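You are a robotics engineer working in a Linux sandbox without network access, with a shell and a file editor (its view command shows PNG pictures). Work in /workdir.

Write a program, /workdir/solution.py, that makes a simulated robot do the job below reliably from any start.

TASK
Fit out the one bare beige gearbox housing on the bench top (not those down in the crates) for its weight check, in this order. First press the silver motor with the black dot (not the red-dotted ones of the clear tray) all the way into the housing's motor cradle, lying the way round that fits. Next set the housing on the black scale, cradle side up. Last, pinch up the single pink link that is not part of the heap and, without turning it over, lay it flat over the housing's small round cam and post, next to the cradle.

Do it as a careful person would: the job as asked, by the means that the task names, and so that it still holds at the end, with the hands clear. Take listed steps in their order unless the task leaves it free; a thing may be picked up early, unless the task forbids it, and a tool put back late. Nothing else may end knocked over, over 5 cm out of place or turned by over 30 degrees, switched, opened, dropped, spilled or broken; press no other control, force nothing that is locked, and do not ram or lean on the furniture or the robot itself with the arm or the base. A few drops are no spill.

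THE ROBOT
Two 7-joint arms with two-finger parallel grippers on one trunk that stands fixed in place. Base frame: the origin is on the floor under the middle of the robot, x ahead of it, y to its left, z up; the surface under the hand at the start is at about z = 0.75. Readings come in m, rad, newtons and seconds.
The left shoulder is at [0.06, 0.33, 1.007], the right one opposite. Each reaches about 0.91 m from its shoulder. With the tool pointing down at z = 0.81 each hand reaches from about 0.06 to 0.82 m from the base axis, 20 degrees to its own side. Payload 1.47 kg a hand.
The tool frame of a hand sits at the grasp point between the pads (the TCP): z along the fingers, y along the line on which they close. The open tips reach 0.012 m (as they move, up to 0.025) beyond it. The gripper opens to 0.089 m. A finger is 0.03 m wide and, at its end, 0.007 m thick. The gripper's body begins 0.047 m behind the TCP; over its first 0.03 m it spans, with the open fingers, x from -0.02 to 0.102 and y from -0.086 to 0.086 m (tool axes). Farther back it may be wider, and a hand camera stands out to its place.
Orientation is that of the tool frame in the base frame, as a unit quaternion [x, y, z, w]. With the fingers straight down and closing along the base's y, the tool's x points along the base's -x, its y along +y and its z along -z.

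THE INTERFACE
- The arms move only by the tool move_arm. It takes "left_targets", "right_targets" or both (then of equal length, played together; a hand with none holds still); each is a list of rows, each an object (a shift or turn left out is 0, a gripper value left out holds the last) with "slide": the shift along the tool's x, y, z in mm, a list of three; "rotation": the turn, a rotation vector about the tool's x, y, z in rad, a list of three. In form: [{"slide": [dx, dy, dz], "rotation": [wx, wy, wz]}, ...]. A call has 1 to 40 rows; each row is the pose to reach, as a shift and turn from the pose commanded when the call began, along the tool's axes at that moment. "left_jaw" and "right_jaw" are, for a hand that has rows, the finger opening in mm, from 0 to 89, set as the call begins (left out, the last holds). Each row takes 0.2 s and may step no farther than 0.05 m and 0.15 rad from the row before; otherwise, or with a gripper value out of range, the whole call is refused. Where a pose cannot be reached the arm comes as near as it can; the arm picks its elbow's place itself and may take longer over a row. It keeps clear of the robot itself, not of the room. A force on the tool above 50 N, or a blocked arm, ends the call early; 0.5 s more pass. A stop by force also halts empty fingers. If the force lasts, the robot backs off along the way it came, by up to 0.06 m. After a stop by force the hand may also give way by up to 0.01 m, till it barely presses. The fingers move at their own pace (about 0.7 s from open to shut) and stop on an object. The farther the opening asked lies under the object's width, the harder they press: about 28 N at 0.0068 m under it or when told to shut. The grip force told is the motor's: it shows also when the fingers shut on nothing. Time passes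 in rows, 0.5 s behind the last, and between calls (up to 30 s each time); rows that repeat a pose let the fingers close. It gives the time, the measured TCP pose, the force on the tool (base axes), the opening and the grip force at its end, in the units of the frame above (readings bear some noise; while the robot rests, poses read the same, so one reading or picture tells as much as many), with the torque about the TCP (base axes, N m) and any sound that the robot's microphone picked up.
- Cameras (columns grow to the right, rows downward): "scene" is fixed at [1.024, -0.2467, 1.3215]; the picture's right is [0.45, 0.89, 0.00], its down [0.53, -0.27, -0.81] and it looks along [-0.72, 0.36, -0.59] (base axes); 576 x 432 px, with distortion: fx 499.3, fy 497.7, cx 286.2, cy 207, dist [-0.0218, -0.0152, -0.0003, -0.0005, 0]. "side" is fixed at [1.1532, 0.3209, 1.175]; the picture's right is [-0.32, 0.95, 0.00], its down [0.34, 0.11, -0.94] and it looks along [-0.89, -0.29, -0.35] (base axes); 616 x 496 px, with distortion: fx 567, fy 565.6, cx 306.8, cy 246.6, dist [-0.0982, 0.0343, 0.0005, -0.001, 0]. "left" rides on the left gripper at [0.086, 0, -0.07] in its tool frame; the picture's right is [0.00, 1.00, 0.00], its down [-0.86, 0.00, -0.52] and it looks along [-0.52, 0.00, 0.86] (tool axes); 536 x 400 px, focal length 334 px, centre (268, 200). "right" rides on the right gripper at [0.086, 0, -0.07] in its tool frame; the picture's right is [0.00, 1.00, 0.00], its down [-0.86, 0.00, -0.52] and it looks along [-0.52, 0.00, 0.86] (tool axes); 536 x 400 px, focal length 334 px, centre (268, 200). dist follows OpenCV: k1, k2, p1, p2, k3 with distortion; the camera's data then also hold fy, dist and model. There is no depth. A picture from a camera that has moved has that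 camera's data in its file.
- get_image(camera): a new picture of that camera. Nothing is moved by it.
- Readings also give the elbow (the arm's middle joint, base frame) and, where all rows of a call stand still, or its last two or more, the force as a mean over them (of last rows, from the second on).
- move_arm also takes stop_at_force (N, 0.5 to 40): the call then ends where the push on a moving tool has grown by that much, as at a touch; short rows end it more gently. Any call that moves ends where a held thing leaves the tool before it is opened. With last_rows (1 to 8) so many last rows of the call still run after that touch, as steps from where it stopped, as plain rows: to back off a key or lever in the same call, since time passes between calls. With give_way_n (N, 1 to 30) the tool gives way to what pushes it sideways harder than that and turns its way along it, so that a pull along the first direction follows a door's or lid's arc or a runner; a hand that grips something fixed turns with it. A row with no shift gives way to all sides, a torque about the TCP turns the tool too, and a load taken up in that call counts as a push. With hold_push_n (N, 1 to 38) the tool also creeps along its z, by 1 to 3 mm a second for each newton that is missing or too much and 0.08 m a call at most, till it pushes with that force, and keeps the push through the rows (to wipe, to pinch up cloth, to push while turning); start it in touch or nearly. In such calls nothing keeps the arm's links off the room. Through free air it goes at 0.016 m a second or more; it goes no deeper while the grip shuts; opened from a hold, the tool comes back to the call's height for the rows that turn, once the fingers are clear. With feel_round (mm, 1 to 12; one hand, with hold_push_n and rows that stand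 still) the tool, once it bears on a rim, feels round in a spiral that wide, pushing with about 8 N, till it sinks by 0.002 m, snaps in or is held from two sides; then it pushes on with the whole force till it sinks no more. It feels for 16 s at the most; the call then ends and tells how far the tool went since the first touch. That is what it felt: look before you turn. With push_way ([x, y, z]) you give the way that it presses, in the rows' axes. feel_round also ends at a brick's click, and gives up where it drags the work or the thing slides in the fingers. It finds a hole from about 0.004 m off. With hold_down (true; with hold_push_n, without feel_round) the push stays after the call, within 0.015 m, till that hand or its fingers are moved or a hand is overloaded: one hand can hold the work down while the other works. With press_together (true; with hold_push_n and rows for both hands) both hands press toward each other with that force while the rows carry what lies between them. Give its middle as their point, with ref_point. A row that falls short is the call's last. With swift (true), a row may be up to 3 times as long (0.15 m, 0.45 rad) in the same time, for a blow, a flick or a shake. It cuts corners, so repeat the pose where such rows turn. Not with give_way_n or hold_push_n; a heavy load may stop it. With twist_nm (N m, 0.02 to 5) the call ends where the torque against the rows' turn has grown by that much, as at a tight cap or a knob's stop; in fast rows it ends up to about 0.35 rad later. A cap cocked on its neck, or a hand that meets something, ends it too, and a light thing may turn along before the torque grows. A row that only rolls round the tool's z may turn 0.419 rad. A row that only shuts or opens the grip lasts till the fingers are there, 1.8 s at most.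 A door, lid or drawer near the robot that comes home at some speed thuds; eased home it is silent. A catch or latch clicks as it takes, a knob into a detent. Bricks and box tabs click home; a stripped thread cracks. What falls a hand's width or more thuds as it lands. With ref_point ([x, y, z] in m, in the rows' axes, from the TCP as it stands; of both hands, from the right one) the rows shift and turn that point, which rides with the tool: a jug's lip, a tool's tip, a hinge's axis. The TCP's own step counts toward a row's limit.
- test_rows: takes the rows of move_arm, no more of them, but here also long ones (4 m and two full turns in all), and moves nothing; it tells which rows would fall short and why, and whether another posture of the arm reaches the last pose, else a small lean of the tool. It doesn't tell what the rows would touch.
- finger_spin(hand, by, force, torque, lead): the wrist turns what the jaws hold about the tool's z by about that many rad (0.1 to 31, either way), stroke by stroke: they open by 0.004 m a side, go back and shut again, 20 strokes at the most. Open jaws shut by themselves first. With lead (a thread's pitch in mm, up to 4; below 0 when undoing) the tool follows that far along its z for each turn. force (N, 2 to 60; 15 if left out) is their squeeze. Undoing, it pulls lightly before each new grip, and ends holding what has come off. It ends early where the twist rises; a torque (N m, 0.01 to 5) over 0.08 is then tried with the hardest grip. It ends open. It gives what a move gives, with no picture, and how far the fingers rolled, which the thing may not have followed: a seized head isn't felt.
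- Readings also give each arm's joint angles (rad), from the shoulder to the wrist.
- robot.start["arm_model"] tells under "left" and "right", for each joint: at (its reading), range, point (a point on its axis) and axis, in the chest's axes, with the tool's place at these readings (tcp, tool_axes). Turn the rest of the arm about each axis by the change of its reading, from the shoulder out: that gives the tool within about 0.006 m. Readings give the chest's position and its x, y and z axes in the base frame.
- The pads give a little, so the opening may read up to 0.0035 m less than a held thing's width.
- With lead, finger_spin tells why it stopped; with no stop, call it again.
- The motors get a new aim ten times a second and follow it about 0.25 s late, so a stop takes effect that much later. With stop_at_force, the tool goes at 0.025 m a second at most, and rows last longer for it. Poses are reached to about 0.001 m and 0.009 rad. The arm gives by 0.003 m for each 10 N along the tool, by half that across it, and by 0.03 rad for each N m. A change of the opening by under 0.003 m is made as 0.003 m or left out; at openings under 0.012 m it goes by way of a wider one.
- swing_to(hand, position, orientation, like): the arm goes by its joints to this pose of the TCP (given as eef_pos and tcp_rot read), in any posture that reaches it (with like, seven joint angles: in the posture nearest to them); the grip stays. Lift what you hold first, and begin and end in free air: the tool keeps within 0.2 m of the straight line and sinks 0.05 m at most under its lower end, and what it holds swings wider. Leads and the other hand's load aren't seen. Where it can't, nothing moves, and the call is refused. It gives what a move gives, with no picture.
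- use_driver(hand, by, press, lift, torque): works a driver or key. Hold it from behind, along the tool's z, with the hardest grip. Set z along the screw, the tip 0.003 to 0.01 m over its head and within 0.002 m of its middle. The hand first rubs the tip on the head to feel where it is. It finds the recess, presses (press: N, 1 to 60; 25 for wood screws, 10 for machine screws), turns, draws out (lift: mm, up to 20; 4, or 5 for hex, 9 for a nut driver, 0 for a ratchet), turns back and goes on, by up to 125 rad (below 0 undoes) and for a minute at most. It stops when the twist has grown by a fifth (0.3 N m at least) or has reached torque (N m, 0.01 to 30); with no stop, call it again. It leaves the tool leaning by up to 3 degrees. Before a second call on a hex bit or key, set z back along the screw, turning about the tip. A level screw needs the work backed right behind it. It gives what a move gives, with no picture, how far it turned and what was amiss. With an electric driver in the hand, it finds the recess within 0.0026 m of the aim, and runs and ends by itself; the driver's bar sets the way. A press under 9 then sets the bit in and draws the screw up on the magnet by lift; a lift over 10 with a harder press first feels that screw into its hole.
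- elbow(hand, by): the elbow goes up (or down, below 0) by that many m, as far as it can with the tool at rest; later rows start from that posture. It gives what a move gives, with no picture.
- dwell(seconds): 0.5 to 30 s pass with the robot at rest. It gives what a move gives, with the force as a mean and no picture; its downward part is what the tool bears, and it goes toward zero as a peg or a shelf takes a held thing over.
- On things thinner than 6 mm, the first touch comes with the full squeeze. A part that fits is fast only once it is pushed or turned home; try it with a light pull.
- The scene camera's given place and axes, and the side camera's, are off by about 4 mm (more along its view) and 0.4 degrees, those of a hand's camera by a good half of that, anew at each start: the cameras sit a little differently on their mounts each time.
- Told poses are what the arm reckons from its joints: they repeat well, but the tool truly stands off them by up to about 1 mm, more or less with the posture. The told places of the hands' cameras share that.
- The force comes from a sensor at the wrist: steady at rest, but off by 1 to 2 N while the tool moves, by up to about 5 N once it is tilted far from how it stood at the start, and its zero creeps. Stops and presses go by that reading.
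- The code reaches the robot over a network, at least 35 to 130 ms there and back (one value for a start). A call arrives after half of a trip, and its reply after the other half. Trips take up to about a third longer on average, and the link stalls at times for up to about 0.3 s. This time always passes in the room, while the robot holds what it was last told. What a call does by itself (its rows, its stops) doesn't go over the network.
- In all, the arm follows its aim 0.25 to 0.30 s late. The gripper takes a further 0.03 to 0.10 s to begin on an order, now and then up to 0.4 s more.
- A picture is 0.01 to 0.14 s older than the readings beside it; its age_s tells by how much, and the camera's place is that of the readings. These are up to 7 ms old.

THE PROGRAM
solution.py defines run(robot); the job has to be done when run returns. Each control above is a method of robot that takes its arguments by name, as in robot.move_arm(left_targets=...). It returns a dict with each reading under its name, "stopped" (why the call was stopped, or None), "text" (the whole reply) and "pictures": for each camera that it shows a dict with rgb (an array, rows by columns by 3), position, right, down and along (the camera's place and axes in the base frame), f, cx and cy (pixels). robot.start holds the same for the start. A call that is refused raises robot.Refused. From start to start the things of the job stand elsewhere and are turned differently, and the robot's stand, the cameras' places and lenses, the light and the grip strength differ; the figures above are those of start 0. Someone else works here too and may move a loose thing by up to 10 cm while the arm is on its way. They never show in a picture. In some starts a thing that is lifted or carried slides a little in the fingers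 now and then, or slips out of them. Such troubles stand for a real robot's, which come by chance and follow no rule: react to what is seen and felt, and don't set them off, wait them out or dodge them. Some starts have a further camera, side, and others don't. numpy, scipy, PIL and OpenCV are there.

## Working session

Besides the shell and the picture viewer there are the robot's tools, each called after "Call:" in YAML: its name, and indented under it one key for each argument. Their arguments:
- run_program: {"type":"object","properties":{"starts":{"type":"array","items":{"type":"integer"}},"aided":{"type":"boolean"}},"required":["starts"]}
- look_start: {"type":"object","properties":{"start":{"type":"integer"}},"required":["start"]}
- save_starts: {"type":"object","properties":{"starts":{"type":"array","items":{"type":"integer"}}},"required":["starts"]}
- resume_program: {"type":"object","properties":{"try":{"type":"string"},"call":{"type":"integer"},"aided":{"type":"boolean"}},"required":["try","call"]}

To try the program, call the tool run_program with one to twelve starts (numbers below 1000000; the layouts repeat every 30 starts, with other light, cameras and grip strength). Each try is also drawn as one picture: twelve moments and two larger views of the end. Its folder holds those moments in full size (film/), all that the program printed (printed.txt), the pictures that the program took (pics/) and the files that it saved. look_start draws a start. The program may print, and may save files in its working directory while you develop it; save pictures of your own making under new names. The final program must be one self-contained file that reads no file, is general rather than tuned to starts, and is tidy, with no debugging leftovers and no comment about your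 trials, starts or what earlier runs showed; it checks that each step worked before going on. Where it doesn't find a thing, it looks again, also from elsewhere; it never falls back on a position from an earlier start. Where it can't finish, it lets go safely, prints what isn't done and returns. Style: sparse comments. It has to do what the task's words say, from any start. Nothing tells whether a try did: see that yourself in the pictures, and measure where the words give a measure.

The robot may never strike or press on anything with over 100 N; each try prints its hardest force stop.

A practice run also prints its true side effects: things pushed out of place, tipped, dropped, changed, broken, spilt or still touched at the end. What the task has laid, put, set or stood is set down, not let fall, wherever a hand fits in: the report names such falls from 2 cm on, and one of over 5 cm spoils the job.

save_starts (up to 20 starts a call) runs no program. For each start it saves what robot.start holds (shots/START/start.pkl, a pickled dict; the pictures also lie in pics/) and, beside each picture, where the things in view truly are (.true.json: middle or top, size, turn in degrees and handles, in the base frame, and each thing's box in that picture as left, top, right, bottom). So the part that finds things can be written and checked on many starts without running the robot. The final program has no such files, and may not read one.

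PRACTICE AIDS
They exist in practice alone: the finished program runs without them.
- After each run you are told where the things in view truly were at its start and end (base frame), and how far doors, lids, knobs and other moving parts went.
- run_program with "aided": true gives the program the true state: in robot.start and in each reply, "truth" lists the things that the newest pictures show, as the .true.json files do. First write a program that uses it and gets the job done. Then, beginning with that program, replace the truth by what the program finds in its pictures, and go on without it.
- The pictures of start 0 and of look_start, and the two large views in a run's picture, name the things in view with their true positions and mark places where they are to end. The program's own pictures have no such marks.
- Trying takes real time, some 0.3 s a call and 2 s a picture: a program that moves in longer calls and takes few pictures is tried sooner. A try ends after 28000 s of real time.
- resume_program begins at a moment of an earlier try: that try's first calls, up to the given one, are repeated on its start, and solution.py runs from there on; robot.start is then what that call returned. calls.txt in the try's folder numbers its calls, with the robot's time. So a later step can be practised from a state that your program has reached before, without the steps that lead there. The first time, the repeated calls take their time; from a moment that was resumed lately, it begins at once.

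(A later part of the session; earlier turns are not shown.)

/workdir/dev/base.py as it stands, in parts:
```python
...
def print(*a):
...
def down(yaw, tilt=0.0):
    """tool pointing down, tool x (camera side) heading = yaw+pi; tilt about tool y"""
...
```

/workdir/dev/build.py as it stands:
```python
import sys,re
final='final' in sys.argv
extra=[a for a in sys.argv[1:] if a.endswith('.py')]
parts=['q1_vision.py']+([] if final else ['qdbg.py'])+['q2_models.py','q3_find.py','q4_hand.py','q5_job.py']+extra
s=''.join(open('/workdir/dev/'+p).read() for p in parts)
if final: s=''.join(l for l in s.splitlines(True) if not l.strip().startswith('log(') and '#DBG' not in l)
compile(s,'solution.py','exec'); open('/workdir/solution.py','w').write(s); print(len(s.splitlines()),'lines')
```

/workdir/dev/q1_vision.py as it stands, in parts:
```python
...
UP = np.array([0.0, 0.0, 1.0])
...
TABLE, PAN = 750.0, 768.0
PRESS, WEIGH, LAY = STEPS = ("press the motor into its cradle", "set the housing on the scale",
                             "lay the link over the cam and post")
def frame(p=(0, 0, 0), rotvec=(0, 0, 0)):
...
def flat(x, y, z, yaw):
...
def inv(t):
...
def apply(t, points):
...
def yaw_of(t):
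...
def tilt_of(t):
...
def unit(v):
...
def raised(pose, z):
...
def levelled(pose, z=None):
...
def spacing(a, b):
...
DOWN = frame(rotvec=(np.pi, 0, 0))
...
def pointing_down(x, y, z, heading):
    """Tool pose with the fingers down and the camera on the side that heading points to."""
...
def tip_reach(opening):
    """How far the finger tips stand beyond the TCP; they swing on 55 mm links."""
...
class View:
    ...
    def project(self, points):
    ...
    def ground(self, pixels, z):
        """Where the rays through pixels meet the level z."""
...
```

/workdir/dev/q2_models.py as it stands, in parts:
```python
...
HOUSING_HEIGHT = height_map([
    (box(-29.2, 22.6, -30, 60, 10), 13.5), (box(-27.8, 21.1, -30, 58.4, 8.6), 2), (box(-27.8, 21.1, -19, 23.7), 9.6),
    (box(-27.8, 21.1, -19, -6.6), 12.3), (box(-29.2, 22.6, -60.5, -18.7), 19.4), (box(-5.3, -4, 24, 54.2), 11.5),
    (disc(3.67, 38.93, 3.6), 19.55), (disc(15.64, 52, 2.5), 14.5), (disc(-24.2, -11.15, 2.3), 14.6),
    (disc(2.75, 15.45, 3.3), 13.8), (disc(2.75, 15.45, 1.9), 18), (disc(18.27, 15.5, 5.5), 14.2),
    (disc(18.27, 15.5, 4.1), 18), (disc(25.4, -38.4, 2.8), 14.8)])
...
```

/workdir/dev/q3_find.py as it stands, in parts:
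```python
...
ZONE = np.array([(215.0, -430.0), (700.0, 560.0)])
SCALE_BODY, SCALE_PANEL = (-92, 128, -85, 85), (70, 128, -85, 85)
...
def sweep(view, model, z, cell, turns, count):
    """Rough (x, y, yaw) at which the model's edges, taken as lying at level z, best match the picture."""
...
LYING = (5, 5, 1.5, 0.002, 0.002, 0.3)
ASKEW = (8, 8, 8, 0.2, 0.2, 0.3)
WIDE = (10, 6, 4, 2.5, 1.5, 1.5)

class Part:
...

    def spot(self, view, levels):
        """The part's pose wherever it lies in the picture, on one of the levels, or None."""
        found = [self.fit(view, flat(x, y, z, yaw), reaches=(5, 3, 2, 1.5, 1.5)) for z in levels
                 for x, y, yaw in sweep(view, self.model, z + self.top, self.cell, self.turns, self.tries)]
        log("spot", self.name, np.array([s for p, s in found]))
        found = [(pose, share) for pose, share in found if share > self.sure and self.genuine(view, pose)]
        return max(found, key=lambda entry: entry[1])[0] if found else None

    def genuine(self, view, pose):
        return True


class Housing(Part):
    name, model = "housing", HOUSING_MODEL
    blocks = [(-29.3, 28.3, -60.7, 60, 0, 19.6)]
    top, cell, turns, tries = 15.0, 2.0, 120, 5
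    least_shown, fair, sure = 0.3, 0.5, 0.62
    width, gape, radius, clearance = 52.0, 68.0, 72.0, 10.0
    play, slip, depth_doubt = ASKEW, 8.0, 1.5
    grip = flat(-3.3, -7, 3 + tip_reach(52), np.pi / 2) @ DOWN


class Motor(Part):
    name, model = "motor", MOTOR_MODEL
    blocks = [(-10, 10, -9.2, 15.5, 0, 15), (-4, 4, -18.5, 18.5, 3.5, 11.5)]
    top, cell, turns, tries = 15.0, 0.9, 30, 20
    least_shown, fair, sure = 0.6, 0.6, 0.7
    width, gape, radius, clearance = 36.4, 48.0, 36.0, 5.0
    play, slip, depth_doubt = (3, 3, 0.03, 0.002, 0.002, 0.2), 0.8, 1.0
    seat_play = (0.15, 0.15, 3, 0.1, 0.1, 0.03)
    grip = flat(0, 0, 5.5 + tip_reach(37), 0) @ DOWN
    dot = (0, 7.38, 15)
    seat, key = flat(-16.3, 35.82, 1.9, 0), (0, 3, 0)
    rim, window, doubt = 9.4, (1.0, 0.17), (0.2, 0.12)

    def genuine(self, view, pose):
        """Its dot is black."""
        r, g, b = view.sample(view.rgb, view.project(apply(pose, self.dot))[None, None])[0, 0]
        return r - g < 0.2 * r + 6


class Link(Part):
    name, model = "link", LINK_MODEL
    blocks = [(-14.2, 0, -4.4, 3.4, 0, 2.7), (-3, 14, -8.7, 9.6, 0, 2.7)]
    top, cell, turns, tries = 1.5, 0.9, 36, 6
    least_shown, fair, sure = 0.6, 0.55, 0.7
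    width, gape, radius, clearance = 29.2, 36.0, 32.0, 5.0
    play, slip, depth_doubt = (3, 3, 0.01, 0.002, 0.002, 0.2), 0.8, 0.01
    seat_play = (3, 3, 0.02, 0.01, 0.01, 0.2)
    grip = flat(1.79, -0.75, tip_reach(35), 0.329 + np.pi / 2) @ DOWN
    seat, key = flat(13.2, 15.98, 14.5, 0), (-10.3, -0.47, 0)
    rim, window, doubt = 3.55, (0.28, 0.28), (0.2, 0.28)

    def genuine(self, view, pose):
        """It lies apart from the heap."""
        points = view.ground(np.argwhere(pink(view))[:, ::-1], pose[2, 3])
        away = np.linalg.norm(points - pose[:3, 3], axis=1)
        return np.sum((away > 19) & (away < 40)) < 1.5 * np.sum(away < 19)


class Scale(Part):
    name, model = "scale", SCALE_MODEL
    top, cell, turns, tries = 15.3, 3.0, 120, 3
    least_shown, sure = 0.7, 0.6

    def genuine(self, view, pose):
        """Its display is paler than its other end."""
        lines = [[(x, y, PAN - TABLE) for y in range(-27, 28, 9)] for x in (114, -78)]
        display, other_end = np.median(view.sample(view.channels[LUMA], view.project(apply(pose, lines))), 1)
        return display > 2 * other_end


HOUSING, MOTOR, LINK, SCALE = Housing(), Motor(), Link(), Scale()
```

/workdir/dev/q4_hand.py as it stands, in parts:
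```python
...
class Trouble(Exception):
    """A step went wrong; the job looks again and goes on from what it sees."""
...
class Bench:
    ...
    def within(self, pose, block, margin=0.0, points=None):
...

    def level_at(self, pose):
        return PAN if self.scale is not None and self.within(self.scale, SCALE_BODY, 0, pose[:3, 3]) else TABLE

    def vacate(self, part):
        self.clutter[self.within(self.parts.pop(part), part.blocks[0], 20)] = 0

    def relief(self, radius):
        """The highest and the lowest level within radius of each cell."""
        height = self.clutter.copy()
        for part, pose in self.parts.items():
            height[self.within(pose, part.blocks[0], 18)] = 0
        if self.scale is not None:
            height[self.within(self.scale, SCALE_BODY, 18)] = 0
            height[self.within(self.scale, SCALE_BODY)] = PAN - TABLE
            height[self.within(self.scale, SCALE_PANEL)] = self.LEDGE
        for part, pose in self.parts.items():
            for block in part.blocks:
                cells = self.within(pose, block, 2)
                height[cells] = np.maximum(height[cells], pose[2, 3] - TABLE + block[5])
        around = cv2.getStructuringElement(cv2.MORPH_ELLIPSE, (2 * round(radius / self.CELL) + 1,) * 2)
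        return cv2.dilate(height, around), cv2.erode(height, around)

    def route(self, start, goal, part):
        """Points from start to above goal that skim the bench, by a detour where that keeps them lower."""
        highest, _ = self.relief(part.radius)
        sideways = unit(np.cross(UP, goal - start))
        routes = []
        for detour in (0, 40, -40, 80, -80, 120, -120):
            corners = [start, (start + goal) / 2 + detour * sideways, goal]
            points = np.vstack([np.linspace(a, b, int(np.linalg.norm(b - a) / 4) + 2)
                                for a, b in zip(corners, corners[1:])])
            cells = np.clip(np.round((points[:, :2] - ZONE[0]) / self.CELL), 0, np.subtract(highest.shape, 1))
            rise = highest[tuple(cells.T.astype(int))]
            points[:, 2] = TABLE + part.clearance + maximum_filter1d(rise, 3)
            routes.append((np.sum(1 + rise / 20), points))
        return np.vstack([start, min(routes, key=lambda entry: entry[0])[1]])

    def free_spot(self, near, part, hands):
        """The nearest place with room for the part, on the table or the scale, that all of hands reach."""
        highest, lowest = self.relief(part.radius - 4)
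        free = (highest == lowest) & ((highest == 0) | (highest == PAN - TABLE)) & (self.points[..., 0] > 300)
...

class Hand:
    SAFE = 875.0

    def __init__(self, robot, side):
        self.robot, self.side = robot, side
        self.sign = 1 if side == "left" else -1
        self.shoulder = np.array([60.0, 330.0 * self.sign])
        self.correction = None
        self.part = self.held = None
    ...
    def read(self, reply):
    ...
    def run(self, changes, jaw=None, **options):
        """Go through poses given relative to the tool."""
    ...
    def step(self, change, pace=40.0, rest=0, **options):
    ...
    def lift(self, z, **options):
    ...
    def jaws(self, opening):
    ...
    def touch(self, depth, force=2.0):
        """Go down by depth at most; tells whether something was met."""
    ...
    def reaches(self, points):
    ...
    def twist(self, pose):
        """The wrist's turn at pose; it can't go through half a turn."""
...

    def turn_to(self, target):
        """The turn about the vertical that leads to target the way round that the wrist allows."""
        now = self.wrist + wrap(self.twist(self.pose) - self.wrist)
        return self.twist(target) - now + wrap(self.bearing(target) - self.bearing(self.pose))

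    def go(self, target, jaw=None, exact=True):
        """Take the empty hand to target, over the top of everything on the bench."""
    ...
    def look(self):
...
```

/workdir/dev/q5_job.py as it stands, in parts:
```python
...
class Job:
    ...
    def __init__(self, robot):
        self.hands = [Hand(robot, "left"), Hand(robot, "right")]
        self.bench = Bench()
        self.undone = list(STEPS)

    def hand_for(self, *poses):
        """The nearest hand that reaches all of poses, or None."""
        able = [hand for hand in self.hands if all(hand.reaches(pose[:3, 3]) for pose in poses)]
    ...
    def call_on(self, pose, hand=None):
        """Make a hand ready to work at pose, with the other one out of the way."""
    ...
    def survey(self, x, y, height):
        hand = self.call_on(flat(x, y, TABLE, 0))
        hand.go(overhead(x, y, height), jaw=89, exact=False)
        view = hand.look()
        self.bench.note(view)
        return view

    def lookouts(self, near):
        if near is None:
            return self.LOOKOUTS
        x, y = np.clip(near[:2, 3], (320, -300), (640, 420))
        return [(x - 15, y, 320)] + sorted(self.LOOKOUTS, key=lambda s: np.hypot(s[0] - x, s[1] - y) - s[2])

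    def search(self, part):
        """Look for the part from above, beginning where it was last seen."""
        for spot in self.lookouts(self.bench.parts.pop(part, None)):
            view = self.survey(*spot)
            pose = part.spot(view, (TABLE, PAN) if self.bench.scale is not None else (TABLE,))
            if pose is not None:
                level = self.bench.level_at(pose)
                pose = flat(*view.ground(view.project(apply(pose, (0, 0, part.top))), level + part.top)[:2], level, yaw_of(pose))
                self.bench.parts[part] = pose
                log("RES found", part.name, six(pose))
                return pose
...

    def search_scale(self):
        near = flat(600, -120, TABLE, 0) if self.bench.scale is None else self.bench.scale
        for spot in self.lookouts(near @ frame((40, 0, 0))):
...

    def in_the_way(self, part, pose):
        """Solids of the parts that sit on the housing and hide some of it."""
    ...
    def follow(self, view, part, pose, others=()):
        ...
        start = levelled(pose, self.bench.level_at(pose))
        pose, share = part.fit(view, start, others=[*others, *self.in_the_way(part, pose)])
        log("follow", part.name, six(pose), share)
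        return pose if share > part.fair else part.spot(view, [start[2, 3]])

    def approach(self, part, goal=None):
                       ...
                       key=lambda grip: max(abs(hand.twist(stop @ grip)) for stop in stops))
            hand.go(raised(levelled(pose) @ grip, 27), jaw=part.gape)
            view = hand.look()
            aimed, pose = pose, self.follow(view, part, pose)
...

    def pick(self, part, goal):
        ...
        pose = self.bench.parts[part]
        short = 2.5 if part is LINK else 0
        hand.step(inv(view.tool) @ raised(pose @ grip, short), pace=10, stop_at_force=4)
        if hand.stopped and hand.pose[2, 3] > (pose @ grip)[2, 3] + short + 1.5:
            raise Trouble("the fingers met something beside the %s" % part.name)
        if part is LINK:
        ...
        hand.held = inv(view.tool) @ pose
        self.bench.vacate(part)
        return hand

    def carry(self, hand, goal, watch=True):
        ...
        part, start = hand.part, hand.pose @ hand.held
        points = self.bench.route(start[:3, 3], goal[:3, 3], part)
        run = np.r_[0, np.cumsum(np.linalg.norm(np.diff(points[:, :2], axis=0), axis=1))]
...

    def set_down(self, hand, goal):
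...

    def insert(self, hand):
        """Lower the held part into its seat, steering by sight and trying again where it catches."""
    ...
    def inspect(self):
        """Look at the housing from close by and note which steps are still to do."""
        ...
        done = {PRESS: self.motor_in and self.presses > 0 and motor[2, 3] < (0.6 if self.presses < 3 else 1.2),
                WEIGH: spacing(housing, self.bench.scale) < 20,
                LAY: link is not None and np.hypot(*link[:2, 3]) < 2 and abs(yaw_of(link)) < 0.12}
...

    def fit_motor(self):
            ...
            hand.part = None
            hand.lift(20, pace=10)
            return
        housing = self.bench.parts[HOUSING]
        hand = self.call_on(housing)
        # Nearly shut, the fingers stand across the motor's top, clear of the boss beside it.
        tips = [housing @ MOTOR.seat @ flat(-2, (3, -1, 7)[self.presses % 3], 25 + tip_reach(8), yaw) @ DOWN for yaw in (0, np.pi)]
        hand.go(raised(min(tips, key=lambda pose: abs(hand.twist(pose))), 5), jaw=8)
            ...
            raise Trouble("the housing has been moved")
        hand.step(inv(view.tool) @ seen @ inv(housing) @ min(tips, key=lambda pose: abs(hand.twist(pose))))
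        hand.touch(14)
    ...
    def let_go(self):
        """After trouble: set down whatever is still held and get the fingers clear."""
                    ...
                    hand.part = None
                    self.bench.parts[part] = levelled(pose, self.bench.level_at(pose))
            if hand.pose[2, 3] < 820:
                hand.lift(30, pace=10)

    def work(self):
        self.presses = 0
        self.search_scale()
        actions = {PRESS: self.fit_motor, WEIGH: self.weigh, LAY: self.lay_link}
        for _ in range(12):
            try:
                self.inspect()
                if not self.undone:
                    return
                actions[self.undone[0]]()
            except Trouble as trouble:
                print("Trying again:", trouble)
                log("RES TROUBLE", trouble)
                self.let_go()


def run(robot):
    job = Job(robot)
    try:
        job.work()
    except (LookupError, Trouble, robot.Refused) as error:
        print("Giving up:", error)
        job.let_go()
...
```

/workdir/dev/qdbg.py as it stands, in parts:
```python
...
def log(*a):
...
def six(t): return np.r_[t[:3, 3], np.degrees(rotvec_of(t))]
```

```bash
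cd /workdir/dev; python - <<'EOF'
import re
def sub(path, old, new, count=1):
    s = open(path).read()
    assert old in s, (path, old[:60])
    open(path, 'w').write(s.replace(old, new, count))

# ---- finding
sub('q3_find.py', 'ASKEW = (8, 8, 8, 0.2, 0.2, 0.3)\nWIDE = (10, 6, 4, 2.5, 1.5, 1.5)',
    'ASKEW = (8, 8, 4, 0.3, 0.3, 0.3)\nWIDE, NARROW = (10, 6, 4, 2.5, 1.5, 1.5), (5, 3, 2, 1.5, 1.5)')
sub('q3_find.py', '''    def spot(self, view, levels):
        """The part's pose wherever it lies in the picture, on one of the levels, or None."""
        found = [self.fit(view, flat(x, y, z, yaw), reaches=(5, 3, 2, 1.5, 1.5)) for z in levels
                 for x, y, yaw in sweep(view, self.model, z + self.top, self.cell, self.turns, self.tries)]
        log("spot", self.name, np.array([s for p, s in found]))
        found = [(pose, share) for pose, share in found if share > self.sure and self.genuine(view, pose)]
        return max(found, key=lambda entry: entry[1])[0] if found else None
''', '''    def leaning(self, view, pose, share, others=()):
        """The given fit of the part lying flat, or one of it lying askew where that is clearly better."""
        if share < 0.8:
            askew, better = self.fit(view, pose, ASKEW, WIDE + NARROW, others)
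            if better > max(share + 0.15, self.sure) and 0.08 < tilt_of(askew) < 0.9:
                return askew, better
        return pose, share

    def spot(self, view, levels):
        """The part's pose wherever it lies in the picture, on one of the levels, or None."""
        found = [self.fit(view, flat(x, y, z, yaw), reaches=NARROW) for z in levels
                 for x, y, yaw in sweep(view, self.model, z + self.top, self.cell, self.turns, self.tries)]
        found = sorted((entry for entry in found if self.genuine(view, entry[0])), key=lambda entry: -entry[1])
        log("spot", self.name, np.array([s for p, s in found]))
        for entry in found[:4]:
            pose, share = self.leaning(view, *entry)
            if share > self.sure and self.genuine(view, pose):
                return pose
        return None
''')
sub('q3_find.py', 'play, slip, depth_doubt = ASKEW, 8.0, 1.5', 'play, slip, depth_doubt = (8, 8, 8, 0.2, 0.2, 0.3), 8.0, 1.5\n    crown = (-3, -5, 13)')
sub('q3_find.py', "    dot = (0, 7.38, 15)\n    seat, key = flat(-16.3, 35.82, 1.9, 0)", "    crown, dot = (0, 2, 15), (0, 7.38, 15)\n    pinches = [(0, 0, 0, 36.4), (0, 1.5, np.pi / 2, 20)]\n    seat, key = flat(-16.3, 35.72, 1.9, 0)")
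sub('q3_find.py', "    seat, key = flat(13.2, 15.98, 14.5, 0)", "    crown = (1, 0, 2.3)\n    pinches = [(1.79, -0.75, 1.9, 29.2), (5.2, -0.45, 0.87, 14.2), (5.2, -0.45, 0, 16.1)]\n    seat, key = flat(13.2, 15.98, 14.5, 0)")
sub('q3_find.py', 'least_shown, sure = 0.7, 0.6', 'least_shown, sure = 0.85, 0.6')
sub('q3_find.py', '''    def genuine(self, view, pose):
        """Its display''', '''    def leaning(self, view, pose, share, others=()):
        return pose, share

    def genuine(self, view, pose):
        """Its display''')

# ---- bench
s = open('q4_hand.py').read()
a, b = s.index('    def level_at'), s.index('class Hand:')
s = s[:a] + '''    def level_at(self, pose):
        return PAN if self.scale is not None and self.within(self.scale, SCALE_BODY, 0, pose[:3, 3]) else TABLE

    def on_housing(self, pose):
        return self.within(self.parts[HOUSING], HOUSING.blocks[0], 0, pose[:3, 3])

    def forget(self, part):
        """Take the part off the map; gives the pose that it had there, if any."""
        pose = self.parts.pop(part, None)
        if pose is not None:
            self.clutter[self.within(pose, part.blocks[0], 20)] = 0
        return pose

    def heights(self, clutter=True):
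        height = self.clutter * clutter
        for part, pose in self.parts.items():
            height[self.within(pose, part.blocks[0], 18)] = 0
        if self.scale is not None:
            height[self.within(self.scale, SCALE_BODY, 18)] = 0
            height[self.within(self.scale, SCALE_BODY)] = PAN - TABLE
            height[self.within(self.scale, SCALE_PANEL)] = self.LEDGE
        for part, pose in self.parts.items():
            for block in part.blocks:
                cells = self.within(pose, block, 2)
                height[cells] = np.maximum(height[cells], pose[2, 3] - TABLE + block[5])
        return height

    def around(self, radius):
        return cv2.getStructuringElement(cv2.MORPH_ELLIPSE, (2 * round(radius / self.CELL) + 1,) * 2)

    def hems_in(self, part, pose):
        """Whether the scale or another part stands where the fingers have to go."""
        reach = part.gape / 2 + 7
        fingers = self.within(pose @ part.grip, (-15, 15, -reach, reach), 2)
        return self.heights(clutter=False)[fingers].max(initial=0) > self.level_at(pose) - TABLE + 5

    def route(self, start, goal, hand):
        """Points from start to above goal that skim the bench, by a detour where that keeps them lower."""
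        highest = cv2.dilate(self.heights(), self.around(hand.part.radius))
        corners = self.points[::5, ::5].reshape(-1, 3)
        detours = sum(np.linalg.norm((corners - end)[:, :2], axis=1) for end in (start, goal))
        fit = (detours < np.linalg.norm(goal - start) + 100) & hand.reaches(corners) & (corners[:, 0] > 280)
        routes = []
        for corner in [(start + goal) / 2, *corners[fit]]:
            points = np.vstack([np.linspace(a, b, int(np.linalg.norm((b - a)[:2]) / 4) + 2)
                                for a, b in ((start, corner), (corner, goal))])
            cells = np.clip(np.round((points[:, :2] - ZONE[0]) / self.CELL), 0, np.subtract(highest.shape, 1))
            rise = highest[tuple(cells.T.astype(int))]
            points[:, 2] = TABLE + hand.part.clearance + maximum_filter1d(rise, 3)
            routes.append((np.linalg.norm(np.diff(points[:, :2], axis=0), axis=1) @ (1 + (rise[1:] / 16) ** 2), points))
        return np.vstack([start, min(routes, key=lambda entry: entry[0])[1]])

    def free_spot(self, near, part, hands, top=PAN):
        """The nearest place with room for the part, on the table or the scale, that all of hands reach."""
        height = self.heights()
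        level = TABLE + cv2.dilate(height, self.around(part.radius - 4))
        free = (level == TABLE + cv2.erode(height, self.around(0.6 * part.radius))) & np.isin(level, (TABLE, top))
        for hand in hands:
            free &= hand.reaches(self.points) & (self.points[..., 0] > 300)
        if not free.any():
            raise Trouble("no room to set the %s down" % part.name)
        spots = np.c_[self.points[free][:, :2], level[free]]
        return flat(*spots[np.linalg.norm(spots - near[:3, 3], axis=1).argmin()], yaw_of(near))


''' + s[b:]
s = s.replace('''    def turn_to(self, target):''', '''    def easiest(self, pose):
        """The tool pose itself or turned by half a turn, whichever twists the wrist less."""
        return min(pose, pose @ flat(0, 0, 0, np.pi), key=lambda option: abs(self.twist(option)))

    def turn_to(self, target):''')
open('q4_hand.py', 'w').write(s)
EOF
cat > /tmp/new5.py <<'EOF'
s = open('q5_job.py').read()
def sub(old, new):
    global s
    assert s.count(old) == 1, (s.count(old), old[:70])
    s = s.replace(old, new)
def between(a, b, new):
    global s
    i, j = s.index(a), s.index(b)
    s = s[:i] + new + s[j:]

sub('''        self.undone = list(STEPS)
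''', '''        self.undone = list(STEPS)
        self.motor_in, self.presses = False, 0
        self.astray = None
''')
between('    def lookouts(', '    def search_scale(', '''    def lookouts(self, near, heights=(320,)):
        if near is None:
            return self.LOOKOUTS
        x, y = np.clip(near[:2, 3], (320, -300), (640, 420))
        return [(x - 15, y, height) for height in heights] + sorted(
            self.LOOKOUTS, key=lambda spot: np.hypot(spot[0] - x, spot[1] - y) - spot[2])

    def search(self, part):
        """Look for the part from above, beginning where it was last seen."""
        levels = [TABLE, PAN]
        if part is self.astray and part is not HOUSING:
            levels.append(self.bench.parts[HOUSING][2, 3] + 12)
        for spot in self.lookouts(self.bench.forget(part), (220, 320) if part is self.astray else (320,)):
            view = self.survey(*spot)
            pose = part.spot(view, levels)
            if pose is None:
                continue
            if tilt_of(pose) < 0.08 and (len(levels) == 2 or not self.bench.on_housing(pose)):
                level = self.bench.level_at(pose)
                x, y, _ = view.ground(view.project(apply(pose, (0, 0, part.top))), level + part.top)
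                pose = flat(x, y, level, yaw_of(pose))
            self.bench.parts[part] = pose
            log("RES found", part.name, six(pose), np.degrees(tilt_of(pose)))
            return pose
        raise LookupError("the %s is nowhere to be seen" % part.name)

''')
sub('''        pose, share = part.fit(view, start, others=[*others, *self.in_the_way(part, pose)])
''', '''        others = [*others, *self.in_the_way(part, pose)]
        pose, share = part.leaning(view, *part.fit(view, start, others=others), others)
''')
sub('''            hand.go(raised(levelled(pose) @ grip, 27), jaw=part.gape)
''', '''            hand.go(raised(levelled(pose) @ grip, 27 + part.radius * tilt_of(pose) / 2), jaw=part.gape)
''')
sub('''            if pose is not None:
                self.bench.parts[part] = pose
                if spacing''', '''            if pose is not None:
                self.bench.forget(part)
                self.bench.parts[part] = pose
                if spacing''')
sub('''        short = 2.5 if part is LINK else 0
''', '''        if tilt_of(pose) > 0.08:
            self.slide(part)
            raise Trouble("the %s lay askew" % part.name)
        short = 2.5 if part is LINK else 0
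''')
sub('''            raise Trouble("the fingers met something beside''', '''            hand.lift(20, pace=10)
            self.slide(part)
            raise Trouble("the fingers met something beside''')
sub("        self.bench.vacate(part)\n", "        self.bench.forget(part)\n")
sub("self.bench.route(start[:3, 3], goal[:3, 3], part)", "self.bench.route(start[:3, 3], goal[:3, 3], hand)")
sub('''    def insert(self, hand):''', '''    def slide(self, part):
        """Draw a part that the fingers can't get round to a free spot, with their tips on top of it."""
        pose = self.bench.forget(part)
        self.bench.parts[part], self.astray = pose, part
        hand = self.call_on(pose)
        self.bench.forget(part)
        goal = self.bench.free_spot(pose, part, [hand], self.bench.level_at(pose))
        way = 1.2 * (goal - pose)[:3, 3] * (1, 1, 0)
        way += 6 * unit(way) if np.linalg.norm(way) > 4 else 30 * unit(levelled(pose @ part.grip)[:3, 0])
        self.bench.parts[part] = frame(0.85 * way) @ levelled(pose, goal[2, 3])
        tips = apply(pose, part.crown) + 8 * unit(way) + (tip_reach(0) + 10) * UP
        hand.go(raised(hand.easiest(pointing_down(*tips, np.arctan2(way[1], way[0]))), 20), jaw=0)
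        log("RES slide", part.name, six(pose), way)
        if hand.touch(40):
            hand.step(frame(way @ hand.pose[:3, :3]), pace=4, hold_push_n=part.drag)
        hand.lift(27, pace=10)

    def take_off(self, part):
        """Pinch a part that has come to lie on the housing where the fingers get lowest, and set it down."""
        pose, housing = self.bench.forget(part), self.bench.parts[HOUSING]
        hand = self.call_on(housing)
        options = []
        for x, y, heading, width in part.pinches:
            tips = hand.easiest(pointing_down(*apply(pose, (x, y, part.top / 2)), yaw_of(pose) + heading))
            swept = [(a, s * b, 0) for a in range(-15, 16) for b in np.arange(width / 2, width / 2 + 12) for s in (-1, 1)]
            floor = housing[2, 3] + HOUSING_HEIGHT(*apply(inv(housing) @ tips, swept)[:, :2].T).max()
            tips[2, 3] = max(floor + 0.5, tips[2, 3] - 5)
            options.append((tips[2, 3] + len(options), tips, width))
        _, tips, width = min(options, key=lambda option: option[0])
        log("RES take off", part.name, six(inv(housing) @ pose), [o[0] for o in options], width)
        self.bench.parts[part] = pose
        hand.go(raised(tips, tip_reach(width) + 20), jaw=width + 9)
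        hand.touch(20)
        hand.jaws(width - 9)
        log("RES pinched", hand.opening, hand.squeeze, hand.pose[2, 3] - tip_reach(width) - housing[2, 3])
        if hand.squeeze > 5 and abs(hand.opening - width) < 4:
            hand.part, hand.held = part, inv(hand.pose) @ levelled(self.bench.forget(part))
            hand.lift(10, pace=3)
            self.set_down(hand, self.bench.free_spot(pose, part, [hand]))
        else:
            hand.jaws(width + 9)
            hand.lift(25, pace=10)

    def nudge_motor(self):
        """Centre a motor that rests aslant in its cradle with the jaws, so that it drops in."""
        seat = self.bench.parts[HOUSING] @ MOTOR.seat
        hand = self.call_on(seat)
        hand.go(raised(hand.easiest(seat @ MOTOR.grip), 30), jaw=MOTOR.gape + 6)
        hand.touch(30)
        hand.jaws(MOTOR.width)
        log("RES nudged", hand.opening, hand.squeeze, hand.pose[2, 3] - tip_reach(37) - seat[2, 3] + 1.9)
        hand.jaws(MOTOR.gape)
        hand.lift(25, pace=10)

    def recover(self, part):
        """Get a part that has slipped away to where it can be gripped again."""
        for attempt in range(5):
            pose = self.search(part)
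            if part is not HOUSING and self.bench.on_housing(pose):
                offset = inv(self.bench.parts[HOUSING] @ part.seat) @ pose
                aligned = np.hypot(*offset[:2, 3]) < 8 and abs(yaw_of(offset)) < 0.4
                if aligned and self.sits_right(part):
                    self.bench.forget(part)
                    break
                if aligned and part is MOTOR and attempt < 2:
                    self.nudge_motor()
                else:
                    self.take_off(part)
                continue
            self.bench.forget(part)
            hemmed_in = self.bench.hems_in(part, pose)
            self.bench.parts[part] = pose
            if not hemmed_in and tilt_of(pose) < 0.08:
                break
            self.slide(part)
        self.astray = None

    def sits_right(self, part):
        self.inspect()
        return self.motor_in if part is MOTOR else LAY not in self.undone

    def insert(self, hand):''')
sub('''WEIGH: spacing(housing, self.bench.scale) < 20,''', '''WEIGH: spacing(housing, self.bench.scale) < 20 and tilt_of(housing) < 0.08,''')
between('        tips = [housing @ MOTOR.seat', '        view = hand.look()\n        seen', '''        tips = hand.easiest(housing @ MOTOR.seat @ flat(-2, (3, -1, 7)[self.presses % 3], 25 + tip_reach(8), 0) @ DOWN)
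        hand.go(raised(tips, 5), jaw=8)
''')
sub("@ min(tips, key=lambda pose: abs(hand.twist(pose))))", "@ tips)")
sub('''                    self.bench.parts[part] = levelled(pose, self.bench.level_at(pose))
''', '''                    self.bench.parts[part] = levelled(pose, self.bench.level_at(pose))
                    self.astray = part
''')
between('    def work(self):', 'def run(robot):', '''    def work(self):
        self.search_scale()
        actions = {PRESS: self.fit_motor, WEIGH: self.weigh, LAY: self.lay_link}
        troubles = []
        for _ in range(30):
            try:
                if self.astray is not None:
                    self.recover(self.astray)
                self.inspect()
                if not self.undone:
                    return
                actions[self.undone[0]]()
            except Trouble as trouble:
                troubles.append(str(trouble))
                log("RES TROUBLE", trouble)
                if troubles.count(str(trouble)) > 5:
                    raise
                print("Trying again:", trouble)
                self.let_go()


''')
open('q5_job.py', 'w').write(s)
EOF
python /tmp/new5.py
python - <<'EOF'
s=open('/workdir/dev/q3_find.py').read()
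s=s.replace("    crown = (-3, -5, 13)","    crown, drag = (-3, -5, 13), 8").replace("    crown, dot = (0, 2, 15), (0, 7.38, 15)","    crown, drag, dot = (0, 2, 15), 4, (0, 7.38, 15)").replace("    crown = (1, 0, 2.3)","    crown, drag = (1, 0, 2.3), 3")
open('/workdir/dev/q3_find.py','w').write(s)
EOF
cat > x4.py <<'EOF'

# fault injector: lets go of a part at a set distance from its goal
import os, json
START = int(os.getcwd().rsplit("start", 1)[1].split("/")[0]) if "start" in os.getcwd() else 0
FAULTS = {int(k): v for k, v in FAULT_TABLE.items()}.get(START, [])
_carry, _run = Job.carry, Hand.run
def carry(self, hand, goal, watch=True):
    hand.goal = goal if watch and FAULTS and FAULTS[0][0] == hand.part.name and (hand.part is HOUSING and goal[2, 3] > 760 or goal[2,3] not in (TABLE, PAN)) else None
    try:
        _carry(self, hand, goal, watch)
    finally:
        hand.goal = None
def run_(self, changes, jaw=None, **options):
    goal = getattr(self, "goal", None)
    if goal is not None:
        d = [spacing(self.pose @ c @ self.held, goal) for c in changes]
        hit = [i for i, x in enumerate(d) if x <= FAULTS[0][1]]
        if hit:
            self.goal = None
            i = hit[0]
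            last = changes[i]
            if i and d[i - 1] > d[i]:
                k = (d[i - 1] - FAULTS[0][1]) / (d[i - 1] - d[i]); last = last.copy()
                last[:3, 3] = changes[i - 1][:3, 3] * (1 - k) + k * last[:3, 3]
            _run(self, changes[:i] + [last, last])
            log("RES FAULT", FAULTS.pop(0), six(inv(goal) @ self.pose @ self.held))
            self.jaws(self.part.width + 8)
            return
    _run(self, changes, jaw, **options)
Job.carry, Hand.run = carry, run_
EOF
cat > f.py <<'EOF'
FAULT_TABLE = {13: [("motor", 32), ("housing", 100), ("link", 30)], 12: [("motor", 2), ("housing", 120), ("link", 2)], 14: [("motor", 14), ("link", 12)]}
EOF
python build.py f.py x4.py
```

```text
1292 lines
```

Call:
run_program:
  starts: [13,12,14]
  aided: true

```text
start 13: the program ran to its end; ended at 337 s after 249 calls; force stops 0; side effects: none; picture: runs/026_start13/film.png
truly, at the start (base frame, m): bare housing middle [0.391, 0.18, 0.761], turned -59.0 degrees; parts scale pan top [0.577, -0.07, 0.768], turned 90.0 degrees; crank link middle [0.333, 0.028, 0.752], turned 97.0 degrees; cam and post top [0.412, 0.176, 0.765], turned -59.0 degrees; parts scale middle [0.595, -0.07, 0.759], turned 90.0 degrees; reject dish middle [0.54, 0.135, 0.762], turned 90.0 degrees; rubber stamp middle [0.65, -0.22, 0.789], turned -180.0 degrees; black-dotted motor middle [0.443, 0.08, 0.757], turned 90.0 degrees; marker pen middle [0.61, 0.13, 0.759], turned 102.0 degrees; ink pad middle [0.575, -0.325, 0.758], turned 90.0 degrees; parts scale tare button middle [0.681, -0.015, 0.769], slid to -0.0 (shut 0.0, open 0.002); toy motor middle [0.725, 0.182, 0.772], turned 92.0 degrees; toy motor middle [0.725, 0.156, 0.772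], turned 91.0 degrees; toy motor middle [0.726, 0.132, 0.772], turned 93.0 degrees; toy motor middle [0.727, 0.107, 0.772], turned 92.0 degrees; toy motor middle [0.767, 0.208, 0.772], turned 91.0 degrees
truly, at the end (base frame, m): bare housing middle [0.578, -0.07, 0.779], turned -180.0 degrees; parts scale pan top [0.577, -0.07, 0.768], turned 90.0 degrees; crank link middle [0.564, -0.086, 0.785], turned -180.0 degrees; cam and post top [0.563, -0.085, 0.783], turned -180.0 degrees; black-dotted motor middle [0.593, -0.106, 0.777], turned -180.0 degrees; parts scale middle [0.595, -0.07, 0.759], turned 90.0 degrees; parts scale tare button middle [0.681, -0.015, 0.769], slid to -0.0 (shut 0.0, open 0.002); rubber stamp middle [0.65, -0.22, 0.789], turned -180.0 degrees; piece counter middle [0.75, 0.015, 0.759], turned 90.0 degrees; contact arm middle [0.806, -0.1, 0.826], turned to 100.0 degrees (shut -4.0, open 100.0); count key middle [0.768, 0.006, 0.768], slid to -0.0 (shut 0.0, open 0.002); marker pen middle [0.61, 0.13, 0.759], turned 102.0 degrees; zero key middle [0.768, 0.03, 0.768], slid to -0.0 (shut 0.0, open 0.002); reject dish middle [0.54, 0.135, 0.762], turned 90.0 degrees; toy motor middle [0.727, 0.107, 0.772], turned 92.0 degrees; toy motor middle [0.726, 0.132, 0.772], turned 93.0 degrees
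truly, parts that move: parts scale tare button slides from 0 (shut) to 2 (open) mm: -0 at the start, -0 to -0 on the way, -0 at the end; contact arm turns from -4 (shut) to 100 (open) degrees: 100 at the start, 100 to 100 on the way, 100 at the end; count key slides from 0 (shut) to 2 (open) mm: -0 at the start, -0 to -0 on the way, -0 at the end; zero key slides from 0 (shut) to 2 (open) mm: -0 at the start, -0 to -0 on the way, -0 at the end
Trying again: the motor left the fingers
Trying again: the housing left the fingers
Trying again: the link left the fingers

start 12: the program ran to its end; ended at 719 s after 374 calls; force stops 0; side effects: stock housing tipped; picture: runs/026_start12/film.png
truly, at the start (base frame, m): bare housing middle [0.404, 0.118, 0.761], turned 126.0 degrees; parts scale pan top [0.627, -0.12, 0.768], turned 90.0 degrees; crank link middle [0.429, -0.083, 0.752], turned 41.0 degrees; cam and post top [0.382, 0.121, 0.765], turned 126.0 degrees; black-dotted motor middle [0.493, 0.03, 0.757], turned 90.0 degrees; parts scale middle [0.645, -0.12, 0.759], turned 90.0 degrees; reject dish middle [0.59, 0.085, 0.762], turned 90.0 degrees; marker pen middle [0.66, 0.08, 0.759], turned 102.0 degrees; rubber stamp middle [0.7, -0.27, 0.789], turned -180.0 degrees; parts scale tare button middle [0.731, -0.065, 0.769], slid to -0.0 (shut 0.0, open 0.002); ink pad middle [0.625, -0.375, 0.758], turned 90.0 degrees; toy motor middle [0.775, 0.131, 0.772], turned 92.0 degrees; toy motor middle [0.775, 0.106, 0.772], turned 91.0 degrees; toy motor middle [0.776, 0.081, 0.772], turned 92.0 degrees; piece counter middle [0.8, -0.035, 0.759], turned 90.0 degrees; toy motor middle [0.777, 0.056, 0.772], turned 91.0 degrees
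truly, at the end (base frame, m): bare housing middle [0.493, -0.023, 0.76], turned -45.0 degrees; parts scale pan top [0.627, -0.12, 0.768], turned 90.0 degrees; crank link middle [0.429, -0.083, 0.752], turned 41.0 degrees; cam and post top [0.492, -0.044, 0.756], turned -45.0 degrees; ink pad middle [0.625, -0.375, 0.758], turned 90.0 degrees; screw tray middle [0.665, 0.625, 0.758], turned 93.0 degrees; reject dish middle [0.59, 0.085, 0.762], turned 90.0 degrees; rubber stamp middle [0.7, -0.27, 0.789], turned -180.0 degrees; motor cover middle [0.732, 0.5, 0.756], turned 165.0 degrees
truly, parts that move: parts scale tare button slides from 0 (shut) to 2 (open) mm: -0 at the start, -0 to -0 on the way, -0 at the end; contact arm turns from -4 (shut) to 100 (open) degrees: 100 at the start, 100 to 100 on the way, 100 at the end; count key slides from 0 (shut) to 2 (open) mm: -0 at the start, -0 to -0 on the way, -0 at the end; zero key slides from 0 (shut) to 2 (open) mm: -0 at the start, -0 to -0 on the way, -0 at the end
Trying again: the motor left the fingers
Trying again: the housing left the fingers
Trying again: the housing lay askew
Trying again: the housing lay askew
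Giving up: the housing is nowhere to be seen
Not done: set the housing on the scale
Not done: lay the link over the cam and post

start 14: the program ran to its end; ended at 187 s after 87 calls; force stops 0; side effects: suspect motor tipped; picture: runs/026_start14/film.png
truly, at the start (base frame, m): bare housing middle [0.358, 0.223, 0.761], turned -143.0 degrees; parts scale pan top [0.577, -0.07, 0.768], turned 90.0 degrees; crank link middle [0.341, -0.059, 0.752], turned 120.0 degrees; cam and post top [0.356, 0.202, 0.765], turned -143.0 degrees; reject dish middle [0.54, 0.135, 0.762], turned 90.0 degrees; parts scale middle [0.595, -0.07, 0.759], turned 90.0 degrees; black-dotted motor middle [0.443, 0.08, 0.757], turned 90.0 degrees; marker pen middle [0.61, 0.13, 0.759], turned 102.0 degrees; parts scale tare button middle [0.681, -0.015, 0.769], slid to -0.0 (shut 0.0, open 0.002); rubber stamp middle [0.65, -0.22, 0.789], turned -180.0 degrees; toy motor middle [0.725, 0.182, 0.772], turned 92.0 degrees; toy motor middle [0.725, 0.156, 0.772], turned 91.0 degrees; toy motor middle [0.726, 0.132, 0.772], turned 93.0 degrees; toy motor middle [0.727, 0.107, 0.772], turned 92.0 degrees; toy motor middle [0.767, 0.208, 0.772], turned 91.0 degrees; toy motor middle [0.768, 0.183, 0.772], turned 92.0 degrees
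truly, at the end (base frame, m): bare housing middle [0.357, 0.225, 0.761], turned -143.0 degrees; parts scale pan top [0.577, -0.07, 0.768], turned 90.0 degrees; crank link middle [0.341, -0.059, 0.752], turned 120.0 degrees; cam and post top [0.355, 0.204, 0.765], turned -143.0 degrees; rubber stamp middle [0.65, -0.22, 0.789], turned -180.0 degrees; ink pad middle [0.575, -0.325, 0.758], turned 90.0 degrees; parts scale middle [0.595, -0.07, 0.759], turned 90.0 degrees; parts scale tare button middle [0.681, -0.015, 0.769], slid to -0.0 (shut 0.0, open 0.002); contact arm middle [0.806, -0.1, 0.826], turned to 100.0 degrees (shut -4.0, open 100.0); black-dotted motor middle [0.396, 0.155, 0.757], turned -64.0 degrees; piece counter middle [0.75, 0.015, 0.759], turned 90.0 degrees; count key middle [0.768, 0.006, 0.768], slid to -0.0 (shut 0.0, open 0.002); zero key middle [0.768, 0.03, 0.768], slid to -0.0 (shut 0.0, open 0.002); motor tester middle [0.85, -0.07, 0.781], turned 90.0 degrees; reject dish middle [0.54, 0.135, 0.762], turned 90.0 degrees; marker pen middle [0.61, 0.13, 0.759], turned 102.0 degrees
truly, parts that move: parts scale tare button slides from 0 (shut) to 2 (open) mm: -0 at the start, -0 to -0 on the way, -0 at the end; contact arm turns from -4 (shut) to 100 (open) degrees: 100 at the start, 100 to 100 on the way, 100 at the end; count key slides from 0 (shut) to 2 (open) mm: -0 at the start, -0 to -0 on the way, -0 at the end; zero key slides from 0 (shut) to 2 (open) mm: -0 at the start, -0 to -0 on the way, -0 at the end
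Trying again: the motor left the fingers
Giving up: the motor is nowhere to be seen
Not done: press the motor into its cradle
Not done: set the housing on the scale
Not done: lay the link over the cam and post
```

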